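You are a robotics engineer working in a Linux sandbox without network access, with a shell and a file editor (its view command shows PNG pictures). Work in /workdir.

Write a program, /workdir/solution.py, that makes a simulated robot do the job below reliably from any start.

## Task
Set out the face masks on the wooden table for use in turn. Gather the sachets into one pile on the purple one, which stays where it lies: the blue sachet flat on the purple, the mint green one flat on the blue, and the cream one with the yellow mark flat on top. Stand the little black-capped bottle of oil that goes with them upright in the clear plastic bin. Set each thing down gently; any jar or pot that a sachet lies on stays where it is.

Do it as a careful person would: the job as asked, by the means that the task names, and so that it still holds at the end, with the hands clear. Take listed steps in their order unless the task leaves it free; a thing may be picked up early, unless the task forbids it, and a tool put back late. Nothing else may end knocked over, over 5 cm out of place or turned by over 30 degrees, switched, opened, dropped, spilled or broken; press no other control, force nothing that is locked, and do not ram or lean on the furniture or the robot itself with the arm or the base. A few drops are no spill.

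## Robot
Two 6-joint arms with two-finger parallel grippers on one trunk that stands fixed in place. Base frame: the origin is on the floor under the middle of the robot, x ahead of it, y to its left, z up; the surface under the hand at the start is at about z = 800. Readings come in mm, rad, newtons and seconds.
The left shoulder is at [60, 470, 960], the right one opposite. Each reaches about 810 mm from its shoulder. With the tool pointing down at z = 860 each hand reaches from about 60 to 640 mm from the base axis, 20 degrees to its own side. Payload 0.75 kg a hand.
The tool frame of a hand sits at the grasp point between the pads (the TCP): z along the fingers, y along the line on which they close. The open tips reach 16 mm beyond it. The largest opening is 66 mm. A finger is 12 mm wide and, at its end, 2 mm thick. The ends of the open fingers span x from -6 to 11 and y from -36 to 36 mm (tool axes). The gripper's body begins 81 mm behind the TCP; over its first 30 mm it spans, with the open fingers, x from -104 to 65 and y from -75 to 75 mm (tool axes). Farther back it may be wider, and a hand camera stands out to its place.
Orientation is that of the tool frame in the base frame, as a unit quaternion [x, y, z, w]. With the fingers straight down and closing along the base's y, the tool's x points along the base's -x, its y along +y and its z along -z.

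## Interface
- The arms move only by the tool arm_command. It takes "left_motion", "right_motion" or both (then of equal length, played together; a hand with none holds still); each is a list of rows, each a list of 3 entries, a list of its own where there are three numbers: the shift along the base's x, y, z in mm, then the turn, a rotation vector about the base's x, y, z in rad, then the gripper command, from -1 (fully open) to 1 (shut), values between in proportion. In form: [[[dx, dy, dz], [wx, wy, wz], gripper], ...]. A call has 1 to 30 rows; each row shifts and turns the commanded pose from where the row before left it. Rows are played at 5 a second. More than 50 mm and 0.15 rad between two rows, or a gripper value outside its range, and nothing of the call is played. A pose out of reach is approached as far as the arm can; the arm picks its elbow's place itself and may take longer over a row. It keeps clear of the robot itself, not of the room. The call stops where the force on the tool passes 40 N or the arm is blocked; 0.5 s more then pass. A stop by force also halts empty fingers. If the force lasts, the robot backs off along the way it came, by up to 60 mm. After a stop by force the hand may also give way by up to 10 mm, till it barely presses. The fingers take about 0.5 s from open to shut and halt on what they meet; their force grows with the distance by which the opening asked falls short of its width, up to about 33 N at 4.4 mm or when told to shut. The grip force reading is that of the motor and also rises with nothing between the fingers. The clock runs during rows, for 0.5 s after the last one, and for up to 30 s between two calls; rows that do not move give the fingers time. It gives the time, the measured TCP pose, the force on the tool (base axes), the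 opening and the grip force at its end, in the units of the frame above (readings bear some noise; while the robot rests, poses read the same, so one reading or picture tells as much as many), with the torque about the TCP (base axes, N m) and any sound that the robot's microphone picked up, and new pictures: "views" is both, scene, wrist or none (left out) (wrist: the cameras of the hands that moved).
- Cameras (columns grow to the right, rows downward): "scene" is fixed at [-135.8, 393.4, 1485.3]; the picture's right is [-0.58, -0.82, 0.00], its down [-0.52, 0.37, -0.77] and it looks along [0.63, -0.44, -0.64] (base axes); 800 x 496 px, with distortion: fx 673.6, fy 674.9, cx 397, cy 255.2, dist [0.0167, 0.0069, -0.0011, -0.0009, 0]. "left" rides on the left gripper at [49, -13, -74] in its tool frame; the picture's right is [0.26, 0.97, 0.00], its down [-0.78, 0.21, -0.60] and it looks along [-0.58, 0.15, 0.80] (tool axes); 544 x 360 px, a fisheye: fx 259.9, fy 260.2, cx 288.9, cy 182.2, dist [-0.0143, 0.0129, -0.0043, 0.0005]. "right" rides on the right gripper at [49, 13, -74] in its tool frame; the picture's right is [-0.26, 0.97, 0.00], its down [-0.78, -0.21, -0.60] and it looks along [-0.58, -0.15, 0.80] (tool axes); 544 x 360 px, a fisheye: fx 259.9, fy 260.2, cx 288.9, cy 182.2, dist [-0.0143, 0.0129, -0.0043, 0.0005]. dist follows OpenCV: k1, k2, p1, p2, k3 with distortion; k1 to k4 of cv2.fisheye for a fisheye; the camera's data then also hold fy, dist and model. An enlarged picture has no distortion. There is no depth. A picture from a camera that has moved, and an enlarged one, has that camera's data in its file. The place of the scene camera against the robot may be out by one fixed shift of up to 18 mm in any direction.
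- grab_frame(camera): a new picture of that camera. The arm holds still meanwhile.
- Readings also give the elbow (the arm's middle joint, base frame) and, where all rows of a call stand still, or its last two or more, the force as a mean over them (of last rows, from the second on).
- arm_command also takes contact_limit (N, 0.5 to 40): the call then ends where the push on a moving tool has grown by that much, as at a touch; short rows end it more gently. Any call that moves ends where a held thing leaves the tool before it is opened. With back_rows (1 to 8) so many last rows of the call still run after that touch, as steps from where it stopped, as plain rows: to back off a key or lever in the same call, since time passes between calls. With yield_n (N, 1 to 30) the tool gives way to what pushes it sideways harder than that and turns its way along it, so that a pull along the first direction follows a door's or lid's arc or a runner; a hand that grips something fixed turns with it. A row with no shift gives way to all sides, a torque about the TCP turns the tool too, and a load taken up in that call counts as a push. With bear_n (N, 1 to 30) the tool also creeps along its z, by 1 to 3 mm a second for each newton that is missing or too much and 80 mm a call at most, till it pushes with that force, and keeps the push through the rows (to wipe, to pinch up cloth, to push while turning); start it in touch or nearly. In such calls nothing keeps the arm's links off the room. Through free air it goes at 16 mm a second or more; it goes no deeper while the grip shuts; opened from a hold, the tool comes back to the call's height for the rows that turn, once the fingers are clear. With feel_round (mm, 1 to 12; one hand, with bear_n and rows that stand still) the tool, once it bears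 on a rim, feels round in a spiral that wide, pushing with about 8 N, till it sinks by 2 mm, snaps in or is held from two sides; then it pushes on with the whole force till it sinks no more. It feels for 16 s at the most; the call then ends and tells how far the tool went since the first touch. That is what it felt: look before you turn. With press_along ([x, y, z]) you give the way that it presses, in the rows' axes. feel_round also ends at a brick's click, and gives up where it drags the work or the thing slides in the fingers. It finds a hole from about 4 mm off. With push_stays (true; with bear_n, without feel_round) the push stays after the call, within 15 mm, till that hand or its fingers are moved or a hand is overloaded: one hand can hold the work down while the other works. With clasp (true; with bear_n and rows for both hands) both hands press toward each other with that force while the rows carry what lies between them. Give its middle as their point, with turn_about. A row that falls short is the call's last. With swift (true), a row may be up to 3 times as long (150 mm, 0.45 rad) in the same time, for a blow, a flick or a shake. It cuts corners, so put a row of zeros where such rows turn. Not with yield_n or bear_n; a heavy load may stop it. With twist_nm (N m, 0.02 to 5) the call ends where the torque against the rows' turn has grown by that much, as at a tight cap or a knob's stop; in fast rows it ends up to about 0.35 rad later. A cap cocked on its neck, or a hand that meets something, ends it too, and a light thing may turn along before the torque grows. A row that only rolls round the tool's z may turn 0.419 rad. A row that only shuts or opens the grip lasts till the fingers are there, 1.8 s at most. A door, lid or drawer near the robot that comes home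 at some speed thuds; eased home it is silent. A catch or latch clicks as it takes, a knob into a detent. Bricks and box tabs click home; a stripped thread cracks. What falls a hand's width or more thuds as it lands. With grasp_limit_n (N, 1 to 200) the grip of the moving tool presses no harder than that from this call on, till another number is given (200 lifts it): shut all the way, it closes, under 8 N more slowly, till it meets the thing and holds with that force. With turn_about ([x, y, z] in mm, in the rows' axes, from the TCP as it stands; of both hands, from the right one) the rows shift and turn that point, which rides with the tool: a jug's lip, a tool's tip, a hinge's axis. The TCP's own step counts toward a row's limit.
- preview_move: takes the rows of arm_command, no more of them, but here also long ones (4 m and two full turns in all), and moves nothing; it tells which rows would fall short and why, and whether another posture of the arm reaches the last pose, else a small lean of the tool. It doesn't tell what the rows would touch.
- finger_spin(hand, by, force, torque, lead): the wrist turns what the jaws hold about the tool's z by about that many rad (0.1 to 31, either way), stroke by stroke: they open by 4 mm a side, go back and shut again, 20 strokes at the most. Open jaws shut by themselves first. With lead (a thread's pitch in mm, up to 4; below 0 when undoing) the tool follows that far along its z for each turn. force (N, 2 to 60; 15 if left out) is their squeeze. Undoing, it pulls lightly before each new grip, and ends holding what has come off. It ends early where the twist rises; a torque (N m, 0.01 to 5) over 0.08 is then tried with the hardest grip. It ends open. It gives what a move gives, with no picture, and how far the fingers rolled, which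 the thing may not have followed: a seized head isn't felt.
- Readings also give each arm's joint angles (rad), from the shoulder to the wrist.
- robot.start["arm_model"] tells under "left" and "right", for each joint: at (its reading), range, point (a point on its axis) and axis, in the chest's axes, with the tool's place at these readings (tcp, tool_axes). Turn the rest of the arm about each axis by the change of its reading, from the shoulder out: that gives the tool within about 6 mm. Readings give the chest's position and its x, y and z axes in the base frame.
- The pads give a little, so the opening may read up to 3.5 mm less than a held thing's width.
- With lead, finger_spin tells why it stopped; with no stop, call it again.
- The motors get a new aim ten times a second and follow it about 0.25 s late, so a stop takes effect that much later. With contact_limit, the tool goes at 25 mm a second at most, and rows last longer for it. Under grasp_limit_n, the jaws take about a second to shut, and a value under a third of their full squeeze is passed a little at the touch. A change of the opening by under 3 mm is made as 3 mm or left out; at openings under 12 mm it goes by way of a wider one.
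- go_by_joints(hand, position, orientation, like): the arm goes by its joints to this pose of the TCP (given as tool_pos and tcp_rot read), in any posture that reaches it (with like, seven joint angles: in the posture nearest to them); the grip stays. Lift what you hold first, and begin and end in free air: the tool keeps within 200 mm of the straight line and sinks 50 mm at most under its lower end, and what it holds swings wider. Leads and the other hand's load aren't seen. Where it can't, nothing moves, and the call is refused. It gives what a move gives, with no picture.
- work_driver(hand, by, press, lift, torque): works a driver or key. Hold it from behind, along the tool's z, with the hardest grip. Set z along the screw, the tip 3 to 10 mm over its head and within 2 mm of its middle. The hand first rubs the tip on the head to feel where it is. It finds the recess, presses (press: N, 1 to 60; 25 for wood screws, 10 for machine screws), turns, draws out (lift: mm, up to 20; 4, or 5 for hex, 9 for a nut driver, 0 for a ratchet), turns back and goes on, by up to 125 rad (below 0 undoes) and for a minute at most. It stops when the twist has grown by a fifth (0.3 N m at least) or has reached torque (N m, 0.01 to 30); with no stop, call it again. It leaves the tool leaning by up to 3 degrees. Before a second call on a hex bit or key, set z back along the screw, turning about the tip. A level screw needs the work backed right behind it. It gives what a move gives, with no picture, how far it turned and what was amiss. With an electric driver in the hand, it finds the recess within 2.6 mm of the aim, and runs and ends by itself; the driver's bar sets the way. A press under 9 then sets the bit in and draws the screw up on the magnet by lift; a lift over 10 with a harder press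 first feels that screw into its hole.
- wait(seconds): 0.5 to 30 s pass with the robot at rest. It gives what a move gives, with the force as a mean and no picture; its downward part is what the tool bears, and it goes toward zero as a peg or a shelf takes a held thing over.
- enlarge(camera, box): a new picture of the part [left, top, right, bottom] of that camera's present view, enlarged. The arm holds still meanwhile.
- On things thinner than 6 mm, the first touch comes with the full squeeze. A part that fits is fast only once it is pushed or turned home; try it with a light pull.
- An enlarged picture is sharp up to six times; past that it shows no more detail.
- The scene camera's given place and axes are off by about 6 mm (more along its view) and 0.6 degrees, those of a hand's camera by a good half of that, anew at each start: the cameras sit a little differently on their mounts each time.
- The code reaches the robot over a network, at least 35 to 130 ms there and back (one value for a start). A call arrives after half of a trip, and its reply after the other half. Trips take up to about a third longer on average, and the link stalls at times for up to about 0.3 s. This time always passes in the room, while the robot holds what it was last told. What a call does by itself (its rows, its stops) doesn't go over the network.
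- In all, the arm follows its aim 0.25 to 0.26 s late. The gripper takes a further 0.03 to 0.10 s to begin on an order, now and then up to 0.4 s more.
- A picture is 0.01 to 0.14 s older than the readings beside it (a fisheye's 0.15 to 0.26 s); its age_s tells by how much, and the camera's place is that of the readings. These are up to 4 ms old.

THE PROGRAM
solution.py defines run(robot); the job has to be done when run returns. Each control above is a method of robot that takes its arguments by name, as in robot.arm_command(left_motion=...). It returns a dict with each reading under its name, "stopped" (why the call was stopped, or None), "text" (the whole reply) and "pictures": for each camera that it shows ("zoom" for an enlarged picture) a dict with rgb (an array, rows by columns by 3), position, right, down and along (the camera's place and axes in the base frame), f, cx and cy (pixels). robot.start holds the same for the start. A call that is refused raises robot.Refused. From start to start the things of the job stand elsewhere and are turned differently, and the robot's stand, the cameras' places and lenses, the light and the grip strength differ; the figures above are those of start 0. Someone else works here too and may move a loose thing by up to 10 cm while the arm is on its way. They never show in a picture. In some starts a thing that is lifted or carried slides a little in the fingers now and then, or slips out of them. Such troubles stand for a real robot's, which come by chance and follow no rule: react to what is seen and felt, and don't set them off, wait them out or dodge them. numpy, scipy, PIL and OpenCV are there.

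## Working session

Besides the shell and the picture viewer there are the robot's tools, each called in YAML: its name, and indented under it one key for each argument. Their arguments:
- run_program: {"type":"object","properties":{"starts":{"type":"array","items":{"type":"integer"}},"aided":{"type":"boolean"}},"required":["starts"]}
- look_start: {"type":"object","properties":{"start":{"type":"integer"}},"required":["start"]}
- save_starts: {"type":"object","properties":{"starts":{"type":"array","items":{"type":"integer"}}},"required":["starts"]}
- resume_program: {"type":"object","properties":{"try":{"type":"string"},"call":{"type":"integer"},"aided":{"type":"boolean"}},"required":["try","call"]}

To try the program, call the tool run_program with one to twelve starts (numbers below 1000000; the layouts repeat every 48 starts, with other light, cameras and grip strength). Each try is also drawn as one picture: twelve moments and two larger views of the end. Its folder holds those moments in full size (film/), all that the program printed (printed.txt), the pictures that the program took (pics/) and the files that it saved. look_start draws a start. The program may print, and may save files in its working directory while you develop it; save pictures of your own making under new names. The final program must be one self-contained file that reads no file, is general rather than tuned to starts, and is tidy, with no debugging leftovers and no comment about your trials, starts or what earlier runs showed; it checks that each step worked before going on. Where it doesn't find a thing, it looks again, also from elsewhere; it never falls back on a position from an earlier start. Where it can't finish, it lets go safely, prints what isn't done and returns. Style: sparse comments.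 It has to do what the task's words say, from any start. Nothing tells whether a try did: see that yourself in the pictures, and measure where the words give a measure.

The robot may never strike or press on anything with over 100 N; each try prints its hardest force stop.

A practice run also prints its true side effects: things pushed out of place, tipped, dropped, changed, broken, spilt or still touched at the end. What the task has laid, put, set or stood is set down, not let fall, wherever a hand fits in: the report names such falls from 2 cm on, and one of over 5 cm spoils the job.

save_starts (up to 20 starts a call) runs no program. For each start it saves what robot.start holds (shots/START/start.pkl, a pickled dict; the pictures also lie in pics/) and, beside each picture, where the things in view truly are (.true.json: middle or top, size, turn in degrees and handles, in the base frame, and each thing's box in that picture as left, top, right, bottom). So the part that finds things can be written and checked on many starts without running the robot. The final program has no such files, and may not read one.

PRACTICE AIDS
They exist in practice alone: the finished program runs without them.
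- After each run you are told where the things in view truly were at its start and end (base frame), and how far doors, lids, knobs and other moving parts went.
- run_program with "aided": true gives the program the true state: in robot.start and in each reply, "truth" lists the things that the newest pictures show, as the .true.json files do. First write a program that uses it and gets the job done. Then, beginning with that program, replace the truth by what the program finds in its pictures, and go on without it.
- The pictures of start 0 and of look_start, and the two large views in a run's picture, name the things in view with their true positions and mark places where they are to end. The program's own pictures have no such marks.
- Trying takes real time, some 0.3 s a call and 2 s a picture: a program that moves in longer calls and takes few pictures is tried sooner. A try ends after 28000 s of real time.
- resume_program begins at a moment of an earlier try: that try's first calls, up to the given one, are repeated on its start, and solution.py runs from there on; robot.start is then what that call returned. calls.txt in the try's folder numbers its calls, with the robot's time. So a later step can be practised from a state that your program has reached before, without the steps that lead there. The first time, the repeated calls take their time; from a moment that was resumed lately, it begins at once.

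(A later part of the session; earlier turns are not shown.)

View /workdir/view/a.png

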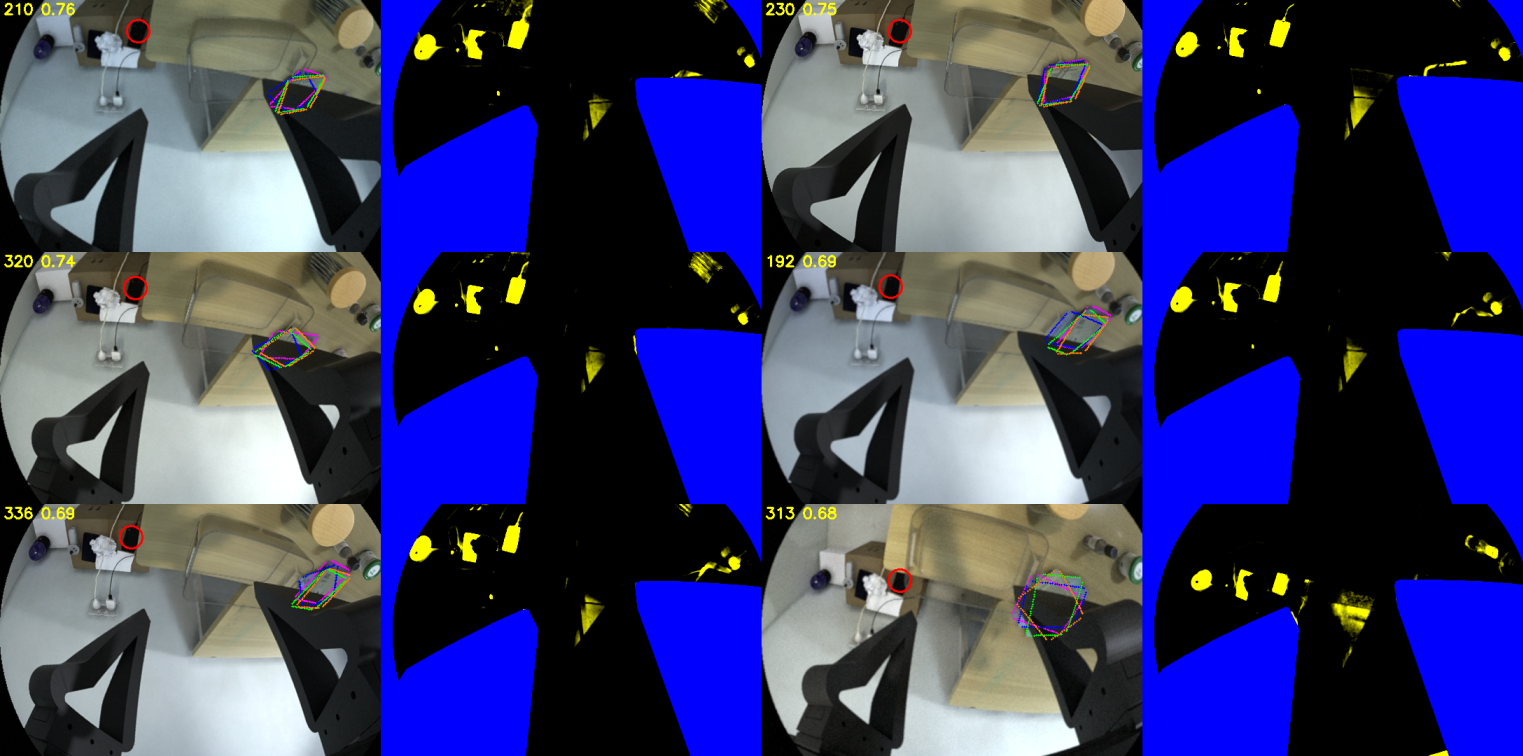

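```bash
cd /workdir; ls src dev; wc src/*; cat src/a_geom.py src/b_arm.py
```

```text
dev:
aid.py
arc.py
arc2.py
arm.py
base.py
bfalse.py
bite.py
bpics.py
bpics2.py
brute.py
brute2.py
bs.npy
bseek.py
bsurvey.py
bsurvey2.py
calls.py
casts.npy
casts.py
deep.py
e1.py
e2.py
e3.py
e4.py
e5.py
e6.py
ed.py
fallen.py
fallen2.py
fallen3.py
fits.py
fitstat.py
fitstat2.py
fitstat3.py
gaps.py
giveup.py
hangs.py
heldpics.py
hook.py
l1.py
l2.py
lagdata.py
layend.py
ld.py
lib.py
limit.py
mk.sh
nobottle.py
offs.py
only_blue.py
only_bottle.py
pivot.py
plans.py
rel.py
seefilm.py
seepics.py
shift.py
side.py
soft.py
spy.py
spy_arc.py
spy_bite.py
spy_nudge.py
src_015
src_019
src_022
src_030
src_033
src_039
src_047
tb.py
theld.py
tlying.py
top.py
topple.py
tp2.py
tplan.py
tplan_pre.py
track.py
tsurvey.py
vis.py
whyplan.py
whyseek.py
wood.npy
woodstat.py
woodstat2.py
x1.py
x2.py

src:
a_geom.py
b_arm.py
c_vision.py
c_world.py
c_x_search.py
d_plan.py
e_job.py
  133   615  4293 src/a_geom.py
  179   985  8522 src/b_arm.py
  216  1430 11775 src/c_vision.py
   80   383  3627 src/c_world.py
  111   684  5439 src/c_x_search.py
  388  2618 19306 src/d_plan.py
  457  2060 20966 src/e_job.py
 1564  8775 73928 total
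"""Piles the face mask sachets on the purple one and stands the oil bottle in the clear bin."""
import re
from collections import deque, namedtuple
from contextlib import suppress
from functools import partial
from itertools import product

import cv2
import numpy as np
from scipy.spatial.transform import Rotation

# Sizes of the things, in mm. A thing's place is [x, y, z, yaw of its long side].
TABLE = 800.
SACHET = np.array([79., 57.5, 2.5])
STAND_HEIGHTS = (53., 95.)
STAND_RADIUS = 37.
BOTTLE_RADIUS, BOTTLE_HEIGHT = 16., 83.
CAP_RADIUS, CAP_HEIGHT = 12., 18.
BIN, BIN_FLOOR = np.array([103., 73., 37.5]), 3.
ORDER = ('purple', 'blue', 'mint', 'cream')

UP = np.array([0., 0., 1.])
DEG = np.pi / 180


class Trouble(Exception):
    """A step did not go as planned."""


def turn(vector):
    return Rotation.from_rotvec(vector).as_matrix()


def turn_of(matrix):
    return Rotation.from_matrix(matrix).as_rotvec()


def about(axis, angle):
    i, j = (axis + 1) % 3, (axis + 2) % 3
    matrix = np.zeros(np.shape(angle) + (3, 3))
    matrix[..., axis, axis] = 1
    matrix[..., i, i] = matrix[..., j, j] = np.cos(angle)
    matrix[..., j, i] = np.sin(angle)
    matrix[..., i, j] = -np.sin(angle)
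    return matrix


def level(angle):
    return np.array([np.cos(angle), np.sin(angle), 0.])


def wrap(angle, period=2 * np.pi):
    return (angle + period / 2) % period - period / 2


def norm(vector):
    return np.linalg.norm(vector, axis=-1)


def placed(place, points):
    return points @ about(2, place[3]).T + place[:3]


def lies_within(point, place, half):
    return (np.abs((point - place)[:3] @ about(2, place[3])) < half)[:2].all()


# ---------------------------------------------------------------- kinematics

UPPER_ARM, ELBOW_SKEW, FOREARM, HAND, TIP = 305.85, .1959, 300., 199.8, 15.
LOW = np.array([-3.054, -1.815, .035, -3.054, 0., -3.054])
HIGH = np.array([3.054, 1.2217, 2.75, 3.054, 2.199, 3.054])
SHOULDER = {'left': np.array([60., 470., 960.]), 'right': np.array([60., -470., 960.])}
SENSE = {'left': np.array([-1., 1, 1, -1, 1, -1]), 'right': np.ones(6)}
OUTWARD = {'left': 1, 'right': -1}


def links(side, joints):
    q = (joints * SENSE[side]).T
    waist = about(2, q[0])
    elbow = SHOULDER[side] + UPPER_ARM * (waist @ about(1, q[1] + ELBOW_SKEW))[..., 2]
    forearm = waist @ about(1, q[1] + q[2])
    return elbow, elbow + FOREARM * forearm[..., 2], forearm @ about(2, q[3]) @ about(1, q[4]) @ about(2, q[5])


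def forward(side, joints):
    _, wrist, axes = links(side, joints)
    return wrist + HAND * axes[..., 2], axes


def inverse(side, tcp, axes):
    """Joint angles for tool poses, and the wrist's distance from the shoulder."""
    wrist = tcp - HAND * axes[..., 2] - SHOULDER[side]
    x, y, z = wrist.T
    span = norm(wrist)
    bend = np.arccos(np.clip((span ** 2 - UPPER_ARM ** 2 - FOREARM ** 2) / (2 * UPPER_ARM * FOREARM), -1, 1))
    raised = np.arctan2(np.hypot(x, y), z) - np.arctan2(FOREARM * np.sin(bend), UPPER_ARM + FOREARM * np.cos(bend))
    waist = np.arctan2(y, x)
    m = np.swapaxes(about(2, waist) @ about(1, raised + bend), -1, -2) @ axes
    q = [waist, raised - ELBOW_SKEW, bend + ELBOW_SKEW, np.arctan2(m[..., 1, 2], m[..., 0, 2]),
         np.arccos(np.clip(m[..., 2, 2], -1, 1)), np.arctan2(m[..., 2, 1], -m[..., 2, 0])]
    return np.stack(q, -1) * SENSE[side], span


# A waypoint is [x, y, z of the fingertips' middle, heading, pitch below level, opening].
# A hold tells which hand is meant and how it is rolled about its fingers.
Hold = namedtuple('Hold', 'side roll')


def waypoint(tip, heading, pitch, opening):
    return np.array([*tip, heading, pitch, opening], float)


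def shifted(point, shift):
    return point + np.r_[shift, 0, 0, 0]


def opened(way, opening):
    return way * [1, 1, 1, 1, 1, 0] + [0, 0, 0, 0, 0, opening]


def poses(hold, way):
    axes = about(2, way[..., 3]) @ about(1, np.pi / 2 + way[..., 4]) @ about(2, hold.roll)
    return way[..., :3] - TIP * axes[..., 2], axes


def refine(way, step, swing):
    way = np.asarray(way)
    points = [way[:1]]
    for a, b in zip(way, way[1:]):
        count = int(max(norm(b[:3] - a[:3]) / step, np.abs(b[3:5] - a[3:5]).max() / swing)) + 1
        points.append(np.linspace(a, b, count + 1)[1:])
    return np.concatenate(points)


# ---------------------------------------------------------------- moving an arm

# The opening that holds a sachet lightly; under the full squeeze it would twist in the fingers.
PINCH = 1.6


class Arm:
    """One arm. Its joints truly stand `offsets` beyond their readings, and the hand a further `slack` away."""

    def __init__(self, robot, side):
        self.robot, self.side, self.reading = robot, side, robot.start
        self.offsets, self.slack, self.opening, self.wood_hues = np.zeros(6), np.zeros(3), 66., []
        self.forget_aim()

    def forget_aim(self):
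        self.aim, self.trend, self.bias, self.anchored = self.read_pose(), np.zeros(6), np.zeros(6), False

    def anchor(self):
        """Rows count from the commanded pose, which only a move by the joints makes known exactly."""
        tcp, axes = self.read_pose()
        inward = -level(bearing(self.side, tcp))
        for goal in (tcp + 20 * UP, tcp + 10 * UP + 20 * inward, tcp + 35 * inward, tcp):
            with suppress(self.robot.Refused):
                self.reading = self.robot.go_by_joints(
                    hand=self.side, position=goal.tolist(), orientation=Rotation.from_matrix(axes).as_quat().tolist(),
                    like=self.read('joint angles').tolist())
                self.aim, self.anchored = (goal, axes), True
                return

    def read(self, name):
        return np.array(self.reading[f'{self.side}_{name}'], float)

    def read_pose(self):
        return self.read('tool_pos'), Rotation.from_quat(self.read('tcp_rot')).as_matrix()

    def true_pose(self):
        tcp, axes = forward(self.side, self.joints + self.offsets)
        return tcp + self.slack, axes

    def point(self, hold):
        """The waypoint at which the hand is."""
        tcp, axes = self.true_pose()
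        _, across, along = (axes @ about(2, -hold.roll)).T
        heading = np.arctan2(-across[0], across[1])
        return waypoint(tcp + TIP * along, heading, np.arctan2(-along[2], along @ level(heading)), self.opening)

    @property
    def joints(self):
        return np.delete(self.read('joint angles'), 2)

    def lag(self, q):
        """How far friction and weight leave each joint from its command, given the way it last moved."""
        elbow, wrist, axes = links(self.side, q)
        weight = (wrist + 80 * axes[:, 2] - [SHOULDER[self.side], elbow]) @ level(q[0] * SENSE[self.side][0])
        rising = np.array([-3.3, .022 * weight[0] - 6, 0, -4, -4, -4])
        falling = np.array([2.5, .09 * weight[0], .036 * weight[1] + 5, 2.5, 2.5, 2.5])
        return (rising * (1 + self.trend) + falling * (1 - self.trend)) / 2000 + self.bias

    def play(self, aims):
        """Leads the command through a list of (tcp, axes, opening)."""
        steps, rows, (tcp, axes) = [], [], self.aim
        for goal, goal_axes, opening in aims:
            shift, swing = goal - tcp, turn_of(goal_axes @ axes.T)
            count = int(max(norm(shift) / 48, norm(swing) / .145)) + 1
            steps += [(tcp + shift * t, turn(swing * t) @ axes, opening) for t in np.arange(1, count + 1) / count]
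            rows += [[(shift / count).tolist(), (swing / count).tolist(), float(1 - opening / 33)]] * count
            tcp, axes = goal, goal_axes
        done = min(len(rows), 30)
        anchored, self.anchored = self.anchored, False
        self.reading = self.robot.arm_command(**{self.side + '_motion': rows[:done]})
        self.aim, self.opening, stop = steps[done - 1][:2], steps[done - 1][2], self.reading['stopped']
        # A pad of a light pinch may lose touch for a moment, which the robot takes for a lost hold.
        unloaded = self.opening == PINCH and re.search(r'row (\d+).*left the tool', stop or '')
        if unloaded:
            self.trend, done = np.array([0., 1, 1, 0, 0, 0]), int(unloaded[1])
            self.aim = forward(self.side, self.joints - self.lag(self.joints) + self.bias)
        elif stop or 'out of reach' in self.reading['text']:
            self.forget_aim()
            raise Trouble(f"the {self.side} arm stopped: {stop or 'out of reach'}")
        else:
            self.anchored = anchored
        if steps[done:]:
            self.play(steps[done:])

    def follow(self, path, openings):
        aims, before = [], self.joints
        for q, opening in zip(path, openings):
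            self.trend, before = np.clip(self.trend + (q - before) / .002, -1, 1), q
            aims.append((*forward(self.side, q - self.lag(q)), opening))
        self.play(aims)

    def settle(self, q):
        goal, goal_axes = forward(self.side, q)
        for _ in range(2):
            tcp, axes = forward(self.side, self.joints)
            if norm(tcp - goal) < 1.8 and norm(turn_of(axes @ goal_axes.T)) < .02:
                break
            miss = np.clip(self.joints - q, -.015, .015)
            self.bias += .7 * miss * (np.abs(self.trend) > .9)
            self.follow([q], [self.opening])

    def solve(self, hold, way):
        tcp, axes = poses(hold, way)
        joints, span = inverse(self.side, tcp - self.slack, axes)
        joints = joints - self.offsets
        joints[..., 2] = np.maximum(joints[..., 2], ELBOW_SKEW + .12)
        if span.max() > 606 or (joints < LOW).any() or (joints > HIGH).any():
            raise Trouble(f'the {self.side} arm cannot take up a planned pose')
        return joints

    def go(self, hold, way, step=12., exact=False):
        """Goes along waypoints, the first being about where the hand is."""
        way = refine(way, step, step / 200)
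        counts = np.abs(np.diff(self.solve(hold, way), axis=0)).max(1) // .12 + 1
        way = np.concatenate([way[:1]] + [np.linspace(a, b, int(n) + 1)[1:] for a, b, n in zip(way, way[1:], counts)])
        path = self.solve(hold, way)
        if np.abs(np.diff(np.r_[[self.joints], path], axis=0)).max() > .6:
            raise Trouble(f'the {self.side} wrist would have to flip')
        self.follow(path[1:], way[1:, 5])
        if exact:
            self.settle(path[-1])

    def swing(self, goal, opening, solids):
        """Goes by the joints, with the shoulder raised on the way as far as is needed to clear things."""
        if not self.anchored:
            self.anchor()
        count = int(np.abs(goal - self.joints).max() / .09) + 3
        straight, arch = np.linspace(self.joints, goal, count), np.sin(np.linspace(0, np.pi, count)) ** .6
        paths = [straight - np.outer(arch, [0, lift, 0, 0, 0, 0]) for lift in (.4, 0, .12, .25)]
        costs = [room_cost(self.side, path + self.offsets, np.full(count, 66.), solids, 45) for path in paths]
        path = paths[np.argmin(np.add(costs, [.3, 0, .1, .2]))]
        self.bias[:], self.slack[:] = 0, 0
        self.follow(path[1:], np.linspace(self.opening, opening, count)[1:])

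    def shift(self, vector, step):
        """Moves straight on from the last command, whatever the arm's lag."""
        (tcp, axes), count = self.aim, int(norm(vector) / step) + 1
        self.play([(tcp + vector * t, axes, self.opening) for t in np.arange(1, count + 1) / count])

    def grip(self, opening, rows=4):
        self.play([(*self.aim, value) for value in np.linspace(self.opening, opening, rows + 1)[1:]])

    def pinch(self):
        self.grip(PINCH, 1)
        for _ in range(2):
            if self.read('finger_force') > 10:
                self.grip(8, 1)
                self.grip(PINCH, 1)
        self.pause()
        if self.read('width') > PINCH + 2:
            raise Trouble('the fingers have not closed on the sachet')

    def lower(self, hold, point, step=7.):
        """Goes down in steps to a little below a waypoint, or till the hand is held up; tells the height left."""
        left = self.point(hold)[2] - point[2]
        last = shifted(point, left * UP)
        for height in np.arange(left - step, -2 * step, -step):
            way = np.array([last, shifted(point, height * UP)])
            self.go(hold, way, step / 2)
            last, left = way[1], self.point(hold)[2] - point[2]
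            if left > height + 11:
                break
        return left

    def release(self):
        self.grip(self.read('width') + 2, 1)
        self.grip(58, 6)
        self.shift(130 * UP, 8)

    def pause(self, seconds=.5):
        self.reading = self.robot.wait(seconds=seconds)
        if self.reading['stopped']:
            self.forget_aim()

    def shoot(self):
        self.pause()
        return Shot(self.robot.grab_frame(camera=self.side)['pictures'][self.side], self)
```

```bash
cd /workdir; cat src/c_vision.py
```

```text
# ---------------------------------------------------------------- seeing

# Colours as log(R/G), log(B/G), counted from the table's wood.
HUES = {'purple': (.04, .50), 'blue': (-.222, .52), 'mint': (-.255, .32), 'cream': (-.12, .20)}
GREY = np.array([-.10, .32])


def project(camera, points):
    x, y, z = np.moveaxis((points - camera['position']) @ np.c_[camera['right'], camera['down'], camera['along']], -1, 0)
    radius = np.hypot(x, y) + 1e-9
    angle = np.arctan2(radius, z)
    scale = angle * np.polyval([*camera['dist'][3::-1], 1], angle ** 2) / radius
    return np.stack([camera['f'] * x * scale + camera['cx'], camera['fy'] * y * scale + camera['cy']], -1)


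def sample(image, pixels):
    count = pixels.size // 2
    rows = np.zeros((count // 1000 + 1, 1000, 2), np.float32)
    rows.reshape(-1, 2)[:count] = np.clip(pixels.reshape(-1, 2), -9, 9999)
    values = cv2.remap(image, rows, None, cv2.INTER_LINEAR).reshape(-1, *image.shape[2:])
    return values[:count].reshape(pixels.shape[:-1] + image.shape[2:])


def blank(image, pixels, margin):
    hull = cv2.convexHull(np.clip(pixels, -3000, 3000).reshape(-1, 2).astype(np.int32))
    cv2.fillConvexPoly(image, hull, 0)
    cv2.polylines(image, [hull], True, 0, 2 * margin)


def warmest(hues):
    """The hue of the warmest large area, which in most pictures is the table, whatever the camera's colour cast."""
    warmth = hues[:, 0] - hues[:, 1]
    return np.median(hues[warmth > np.percentile(warmth, 93) - .08], 0)


def outline(half, corner, spacing):
    """Points on the straight sides of a rounded rectangle, and their outward normals."""
    points, normals = [], []
    for axis, sign in product((0, 1), (1, -1)):
        normal, along = sign * np.eye(3)[1 - axis], np.eye(3)[axis]
        for t in np.linspace(-1, 1, int(2 * (half[axis] - corner) / spacing) + 1):
            points.append(normal * half + along * t * (half[axis] - corner))
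            normals.append(normal)
    return np.array(points), np.array(normals)


EDGE, EDGE_NORMAL = outline(SACHET, 11, 5.7)
SIDE = np.unique(EDGE_NORMAL, axis=0, return_inverse=True)[1].ravel()
FACE = np.stack(np.meshgrid(np.linspace(-72, 72, 13), np.linspace(-50, 50, 9), 0.), -1).reshape(-1, 3)


def by_side(values):
    return np.bincount(SIDE, values) / np.bincount(SIDE)


class Shot:
    """A picture from a hand, and where its camera truly was."""

    def __init__(self, camera, arm):
        self.camera, self.side, self.joints, self.members = camera, arm.side, arm.joints, {}
        self.read_tcp, self.read_axes = arm.read_pose()
        self.model_tcp, self.model_axes = forward(self.side, self.joints)
        self.tcp, self.tilt, self.slack = self.read_tcp, np.eye(3), np.zeros(6)
        self.rgb = cv2.GaussianBlur(camera['rgb'].astype(np.float32), (0, 0), .7) + 1
        hue = np.log(self.rgb[..., ::2] / self.rgb[..., 1:2])
        smooth, lit = cv2.blur(hue, (5, 5)), self.rgb[..., 1] > 25
        arm.wood_hues.append(warmest(smooth[lit]))
        table = np.median(arm.wood_hues, 0)
        for _ in range(2):
            wood = lit & (norm(smooth - table) < .1)
            if wood.mean() < .002:
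                raise Trouble('a picture shows no table')
            table = np.median(smooth[wood], 0)
        self.hue = hue - table
        self.light = self.rgb[..., 1] / np.median(self.rgb[..., 1][wood])
        row, column = np.indices(wood.shape)
        self.clear = (np.hypot(column - camera['cx'], row - camera['cy']) < 1.05 * camera['f']).astype(np.float32)
        finger = FINGER * [1.1, 1, 1] + [0, arm.read('width') / 2, 0]
        for sign in (1, -1):
            blank(self.clear, project(camera, finger * [1, sign, 1] @ self.read_axes.T + self.read_tcp), 5)

    def calibrate(self, calibration):
        """Takes joint offsets, and the shift and turn of the camera on its mount."""
        tcp, axes = forward(self.side, self.joints + calibration[:6])
        self.tcp = self.read_tcp + tcp - self.model_tcp + axes @ calibration[6:9] + self.slack[:3]
        self.tilt = turn(self.slack[3:]) @ axes @ turn(calibration[9:]) @ self.model_axes.T

    def member(self, name):
        """How well each pixel has that sachet's colour, which its print draws towards grey."""
        if name not in self.members:
            offset, fade = self.hue - HUES[name], GREY - HUES[name]
            share = np.clip(offset @ fade / (fade @ fade), -.5, .35)
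            match = np.clip((.11 - norm(offset - share[..., None] * fade)) / .06, 0, 1)
            self.members[name] = (match * np.clip((self.light - .25) / .15, 0, 1)).astype(np.float32)
        return self.members[name]

    def printed(self, name):
        """Where the colour is that sachet's and bears print, as the floor doesn't."""
        member, light = self.member(name), np.log(self.light)
        inner = cv2.erode(cv2.blur(member, (5, 5)) * self.clear, np.ones((7, 7)))
        detail = np.abs(cv2.GaussianBlur(light, (0, 0), 1) - cv2.GaussianBlur(light, (0, 0), 3))
        density = cv2.GaussianBlur(detail * inner, (0, 0), 8) / (cv2.GaussianBlur(inner, (0, 0), 8) + .02)
        return member * np.clip(density / .006 - 1, 0, 1)

    def wood(self):
        return (norm(cv2.blur(self.hue, (3, 3))) < .12).astype(np.float32)

    def glass(self):
        """Whatever isn't wood, with the gaps filled through which the wood shows."""
        return cv2.morphologyEx(1 - self.wood(), cv2.MORPH_CLOSE, cv2.getStructuringElement(cv2.MORPH_ELLIPSE, (13, 13)))

    def black(self):
        """Dark grey, or so dark that the hue is only that of the light."""
        grey = np.clip((.7 - self.light) / .2, 0, 1) * np.clip((self.hue[..., 1] - .08) / .14, 0, 1)
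        return np.maximum(grey, np.clip((.42 - self.light) / .1, 0, 1))

    def lines(self, sachets):
        """Thin dark or grey lines, which is all that shows of clear plastic."""
        kernel = cv2.getStructuringElement(cv2.MORPH_ELLIPSE, (7, 7))
        depth = sum(weight * np.minimum(cv2.morphologyEx(image, cv2.MORPH_BLACKHAT, kernel) / .08, 1)
                    for image, weight in ((np.log(self.light), 1), (-self.hue[..., 1], .7))) * (self.light > .25)
        depth -= cv2.GaussianBlur(depth, (0, 0), 5)
        for place in sachets.values():
            blank(depth, self.pixels(placed(place, EDGE + 4 * EDGE_NORMAL)), 4)
        return depth

    def pixels(self, points):
        return project(self.camera, (points - self.tcp) @ self.tilt + self.read_tcp)

    @property
    def eye(self):
        return self.tilt @ (self.camera['position'] - self.read_tcp) + self.tcp

    def covered(self, points, sachets, name=None):
        """Which points lie behind one of the other sachets."""
        eye, hidden = self.eye, np.zeros(points.shape[:-1], bool)
        for other, place in sachets.items():
            if other != name:
                share = (place[2] - eye[2]) / (points[..., 2] - eye[2])
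                local = (eye + share[..., None] * (points - eye) - place[:3]) @ about(2, place[3])
                hidden |= (share > 0) & (share < 1) & (np.abs(local[..., :2]) < SACHET[:2] + 3).all(-1)
        return hidden

    def shows(self, points, sachets, name=None):
        return (sample(self.clear, self.pixels(points)) > .99) & ~self.covered(points, sachets, name)

    def profiles(self, points, normals, offsets):
        """Pixels on short lines across an outline, with the outline's own pixels and normals in the picture."""
        at = self.pixels(points)
        along = self.pixels(points + np.cross(normals, UP)) - at
        along /= norm(along)[:, None] + 1e-9
        across = along[:, ::-1] * [1, -1]
        across *= np.sign(((self.pixels(points + normals) - at) * across).sum(1))[:, None]
        lines = at[:, None] + offsets[:, None] * across[:, None]
        return lines[:, :, None] + np.array([[-1], [0], [1]]) * along[:, None, None], at, across

    def sachet_edges(self, name, sachets, reach):
        """Which points of the sachet's outline show within `reach` pixels of their place, their pixels and normals."""
        points, half = placed(sachets[name], EDGE), 6
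        offsets = np.arange(-reach - half / 2, reach + half / 2 + .1, .5)
        lines, at, across = self.profiles(points, EDGE_NORMAL @ about(2, sachets[name][3]).T, offsets)
        total = np.pad(sample(self.member(name), lines).mean(2).cumsum(1), ((0, 0), (1, 0)))
        step = (2 * total[:, half:-half] - total[:, :-2 * half] - total[:, 2 * half:]) / half
        start = np.argmax(step - .15 * np.abs(offsets[half:1 - half]) / reach, 1)
        each = np.arange(len(points))
        window = lines[each[:, None], start[:, None] + np.arange(2 * half)]
        colour = sample(self.rgb, window).mean(2)
        inside, outside = colour[:, :2].mean(1), colour[:, -2:].mean(1)
        change = inside - outside
        share = ((colour - outside[:, None]) * change[:, None]).sum(-1) / (norm(change)[:, None] ** 2 + 1e-6)
        found = offsets[start] - .25 + np.clip(share, 0, 1).sum(1) / 2
        behind_robot = (outside[:, 1] < .45 * inside[:, 1]) & (outside[:, 2] > .85 * outside[:, 1])
        good = ((step[each, start] > .45) & (sample(self.clear, window).min((1, 2)) > .99)
                & ~behind_robot & ~self.covered(points, sachets, name))
        return np.flatnonzero(good), (at + found[:, None] * across)[good], across[good]

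    def open_edge(self, name, sachets):
        """How many points of a sachet's outline could show, being neither hidden nor in front of the dark robot."""
        points = placed(sachets[name], EDGE + 4 * EDGE_NORMAL)
        return self.shows(points, sachets, name) @ (1 - sample(self.black(), self.pixels(points)))

    def beyond(self, name, sachets):
        """For each side of a sachet, how much of what lies just outside it shows, and how much has its colour."""
        points = placed(sachets[name], EDGE + 18 * EDGE_NORMAL)
        shown = self.shows(points, sachets, name)
        return by_side(shown), by_side(shown * sample(self.printed(name), self.pixels(points)))

    def bounds(self, name, sachets, sides, whole):
        """Whether a sachet ends where it is thought to; from a part of it, its height can't be told from its turn."""
        shown, spill = self.beyond(name, sachets)
        return spill.max() < .52 and (not whole or (sides | (shown > .6)).all())

    def share(self, evidence, name, sachets):
        """The mean of a picture's evidence over a sachet's place; not a number where too little of it shows."""
        points = placed(sachets[name], FACE)
        values = sample(evidence, self.pixels(points))[self.shows(points, sachets, name)]
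        return values.mean() if len(values) > len(FACE) / 4 else np.nan

    def tint(self, name, sachets):
        return self.share(self.member(name), name, sachets)

    def align(self, sachets, span):
        """The slack that turns the camera, by up to `span`, to where the sachets' colours match best."""
        eye, angles = self.eye, np.linspace(-span, span, 2 * int(span / .012) + 1)
        swings = np.array([a * self.camera['right'] + b * self.camera['down'] for a, b in product(angles, angles)])
        turns, scores = turn(swings), -.03 * norm(swings) / span
        for name, place in sachets.items():
            for pattern, weight in ((FACE, 1), ((EDGE + 8 * EDGE_NORMAL)[::2], -.7)):
                points = placed(place, pattern)
                pixels = self.pixels((points[~self.covered(points, sachets, name)] - eye) @ turns + eye)
                votes = (sample(self.member(name), pixels) - .3) * sample(self.clear, pixels)
                scores += weight * votes.sum(1) / len(pattern)
        best = np.argmax(scores)
        return np.r_[turns[best] @ (self.tcp - eye) + eye - self.tcp, swings[best]]
```

```bash
cd /workdir; cat src/c_world.py src/c_x_search.py
```

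```text
# ---------------------------------------------------------------- the estimate of the scene

SLOTS = {'left': slice(0, 12), 'right': slice(12, 24),
         **{name: slice(24 + 4 * i, 28 + 4 * i) for i, name in enumerate(ORDER + ('bottle', 'bin'))}}
ARM_DOUBT = [.02, .008, .01, .04, .03, .025] + [2.5] * 3 + [.005] * 3
SLACK_DOUBT = np.array([1.3] * 3 + [.004] * 3)


class World:
    """One Gaussian estimate of the arms' calibration and the things' places, bettered by each picture."""

    def __init__(self):
        self.mean, self.known, self.table = np.zeros(48), set(), None
        self.spread = np.diag(np.r_[ARM_DOUBT, ARM_DOUBT, np.ones(24)] ** 2)

    def __getitem__(self, name):
        return self.mean[SLOTS[name]].copy()

    def put(self, name, place, doubt):
        slot = SLOTS[name]
        self.spread[slot], self.spread[:, slot] = 0, 0
        self.mean[slot], self.spread[slot, slot] = place, np.diag(np.square(doubt))
        self.known.add(name)

    def put_beside(self, name, place):
        """Notes a thing so that it shares in later corrections to the purple sachet's place."""
        self.put(name, place, [1, 1, 1, .01])
        own, other = np.r_[SLOTS[name]][:2], np.r_[SLOTS['purple']][:2]
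        self.spread[own] += self.spread[other]
        self.spread[:, own] += self.spread[:, other]

    def copy(self):
        twin = World()
        twin.mean, twin.spread, twin.known, twin.table = self.mean.copy(), self.spread.copy(), set(self.known), self.table
        return twin

    def doubt(self, name):
        return np.sqrt(self.spread.diagonal()[SLOTS[name]])

    @property
    def sachets(self):
        return {name: self[name] for name in ORDER if name in self.known}

    def aim(self, shot):
        shot.slack = np.zeros(6)
        shot.calibrate(self[shot.side])
        span = np.clip(3 * self.doubt(shot.side)[3:6].max(), .025, .14)
        shot.slack = shot.align(self.sachets, span)
        shot.calibrate(self[shot.side])

    def update(self, shot, names, reaches=(16, 10, 5, 3)):
        """Fits the estimate to the outlines of the named things; tells for each which outline points fit."""
        if not names:
            return {}
        expected = np.r_[self.mean, np.zeros(6)]
        used = np.concatenate([np.r_[SLOTS[name]] for name in (shot.side, *names)] + [np.arange(48, 54)])
        firmness = np.diag(np.r_[np.zeros(48), SLACK_DOUBT ** -2])
        firmness[:48, :48] = np.linalg.inv(self.spread)

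        def misses(trial):
            self.mean, shot.slack = trial[:48], trial[48:]
            shot.calibrate(self[shot.side])
            return [((shot.pixels(placed(self[name], EDGE[found])) - pixels) * normals).sum(1)
                    for name, (found, pixels, normals) in edges.items()]

        values = np.r_[self.mean, shot.slack]
        for reach in reaches:
            edges = {name: shot.sachet_edges(name, self.sachets, reach) for name in names}
            for _ in range(3):
                miss = np.concatenate(misses(values))
                slope = np.zeros((54, len(miss)))
                slope[used] = [(np.concatenate(misses(values + step)) - miss) / 1e-5 for step in np.eye(54)[used] * 1e-5]
                weighted = slope / (1 + (5 * miss / reach) ** 2)
                curvature = firmness + weighted @ slope.T
                values = values - np.linalg.solve(curvature, weighted @ miss + firmness @ (values - expected))
            left_over = misses(values)
        self.spread = np.linalg.inv(curvature)[:48, :48]
        return {name: edges[name][0][np.abs(miss) < 1.2] for name, miss in zip(names, left_over)}


# ---------------------------------------------------------------- searching the table

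CELL = 2.5
PLAN = np.stack(np.meshgrid(np.arange(120, 900, CELL), np.arange(-560, 680, CELL), 0., indexing='ij'), -1)[:, :, 0]


def rim_distance(points, half, radius):
    """How far points lie outside a rounded rectangle."""
    corner = np.abs(points[..., :2]) - half[:2] + radius
    return norm(np.maximum(corner, 0)) + np.minimum(corner.max(-1), 0) - radius


def from_above(shot, evidence, height, sachets):
    """What a picture holds for each cell of a level plane; nothing where that is hidden."""
    points = PLAN + height * UP
    return sample(evidence * shot.clear, shot.pixels(points)) * ~shot.covered(points, sachets)


def tabletop(shots, sachets):
    """For each cell, 1 if it mostly shows wood or lies behind a sachet."""
    points, votes = PLAN + TABLE * UP, -.1
    for shot in shots:
        pixels = shot.pixels(points)
        votes += sample(shot.clear, pixels) * (np.maximum(sample(shot.wood(), pixels), shot.covered(points, sachets)) - .45)
    return (cv2.blur(votes, (31, 31)) > 0).astype(np.float32)


def against_table(shot, evidence, height, world):
    """As from above, but only where the table is the background, for the floor is cluttered with dark things."""
    behind = shot.eye + (PLAN - shot.eye) * (TABLE - shot.eye[2]) / (height - shot.eye[2])
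    return from_above(shot, evidence, height, world.sachets) * sample(world.table, (behind - PLAN[0, 0])[..., 1::-1] / CELL)


def around(place, reach):
    return norm(PLAN[..., :2] - place[:2]) < reach


def best_match(layers, yaws, allowed=True):
    """The score, x, y and yaw at which (map, template as a function of local points) pairs match best."""
    best, reach = (-np.inf,), np.arange(-52, 53) * CELL
    window = np.stack(np.meshgrid(reach, reach, 0., indexing='ij'), -1)[:, :, 0]
    for yaw in yaws:
        scores = sum(cv2.filter2D(values, -1, template(window @ about(2, yaw)).astype(np.float32),
                                  borderType=cv2.BORDER_CONSTANT) for values, template in layers)
        cell = np.unravel_index(np.argmax(np.where(allowed, scores, -np.inf)), scores.shape)
        best = max(best, (scores[cell], *PLAN[cell][:2], yaw))
    return best


def band(half, radius, inner, outer, ahead=0.):
    """A template for the mean between two distances from a shape's rim."""
    def template(points):
        distance = rim_distance(points - [ahead, 0, 0], half, radius)
        within = (distance > inner) & (distance < outer)
        return within / within.sum()
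    return template


def drawn(half, radius):
    def template(points):
        line = np.maximum(1 - np.abs(rim_distance(points, half, radius)) / 3, 0)
        return line / line.sum()
    return template


def search_sachet(shot, name, heights, others):
    """The best score and place for each height, best first."""
    found, inside, outside = [], shot.printed(name) - .3, .3 - shot.member(name)
    for height in heights:
        layers = [(from_above(shot, inside, height, others), band(SACHET, 8, -99, -1)),
                  (from_above(shot, outside, height, others), band(SACHET, 8, 3, 17))]
        score, x, y, yaw = best_match(layers, np.arange(0, 180, 12) * DEG)
        found.append((score, np.array([x, y, height, yaw])))
    return sorted(found, key=lambda item: -item[0])


def search_standing(shots, world, allowed=True):
    """Both ends of the bottle's black cap are matched, so that a slanted view doesn't shift it."""
    values = np.mean([against_table(shot, shot.black() - .3, TABLE + BOTTLE_HEIGHT - depth, world)
                      for shot in shots for depth in (1, CAP_HEIGHT - 2)], 0)
    cap = np.full(2, CAP_RADIUS), CAP_RADIUS
    score, x, y, _ = best_match([(values, band(*cap, -99, -1)), (-values, band(*cap, 3, 14))], [0], allowed)
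    return score, np.array([x, y, TABLE, 0])


def search_lying(shots, world, allowed):
    """The place of a bottle on its side is that of its foot, turned towards its cap."""
    layers, height = [], TABLE + BOTTLE_RADIUS
    for evidence, half, ahead in ((Shot.black, [CAP_HEIGHT / 2, CAP_RADIUS], BOTTLE_HEIGHT - CAP_HEIGHT / 2),
                                  (Shot.glass, [24, BOTTLE_RADIUS], 26)):
        values = .46 * np.mean([against_table(shot, evidence(shot) - .3, height, world) for shot in shots], 0)
        layers += [(values, band(np.array(half), 3, -99, -1, ahead)), (-values, band(np.array(half), 3, 3, 12, ahead))]
    score, x, y, yaw = best_match(layers, np.arange(0, 360, 8) * DEG, allowed)
    return score, np.array([x, y, height, yaw])


def search_bin(shots, sachets, allowed=True):
    lines = [(shot, shot.lines(sachets)) for shot in shots]
    layers = [(np.mean([from_above(*pair, TABLE + height, sachets) for pair in lines], 0), drawn(half, 16))
              for height, half in ((2 * BIN[2] - 3, BIN - 1), (BIN_FLOOR, BIN - 10))]
    rough = best_match(layers, np.arange(0, 180, 3) * DEG, allowed)[3]
    score, x, y, yaw = best_match(layers, rough + np.arange(-2, 3) * DEG, allowed)
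    return score, np.array([x, y, TABLE + BIN[2], yaw])


def bare_table(shots, sachets, width):
    """Points on the table round which a whole square shows nothing but wood."""
    wood = np.max([from_above(shot, shot.wood(), TABLE, sachets) for shot in shots], 0)
    return PLAN[::6, ::6][cv2.blur(wood, (int(width / CELL),) * 2)[::6, ::6] > .97] + TABLE * UP
```

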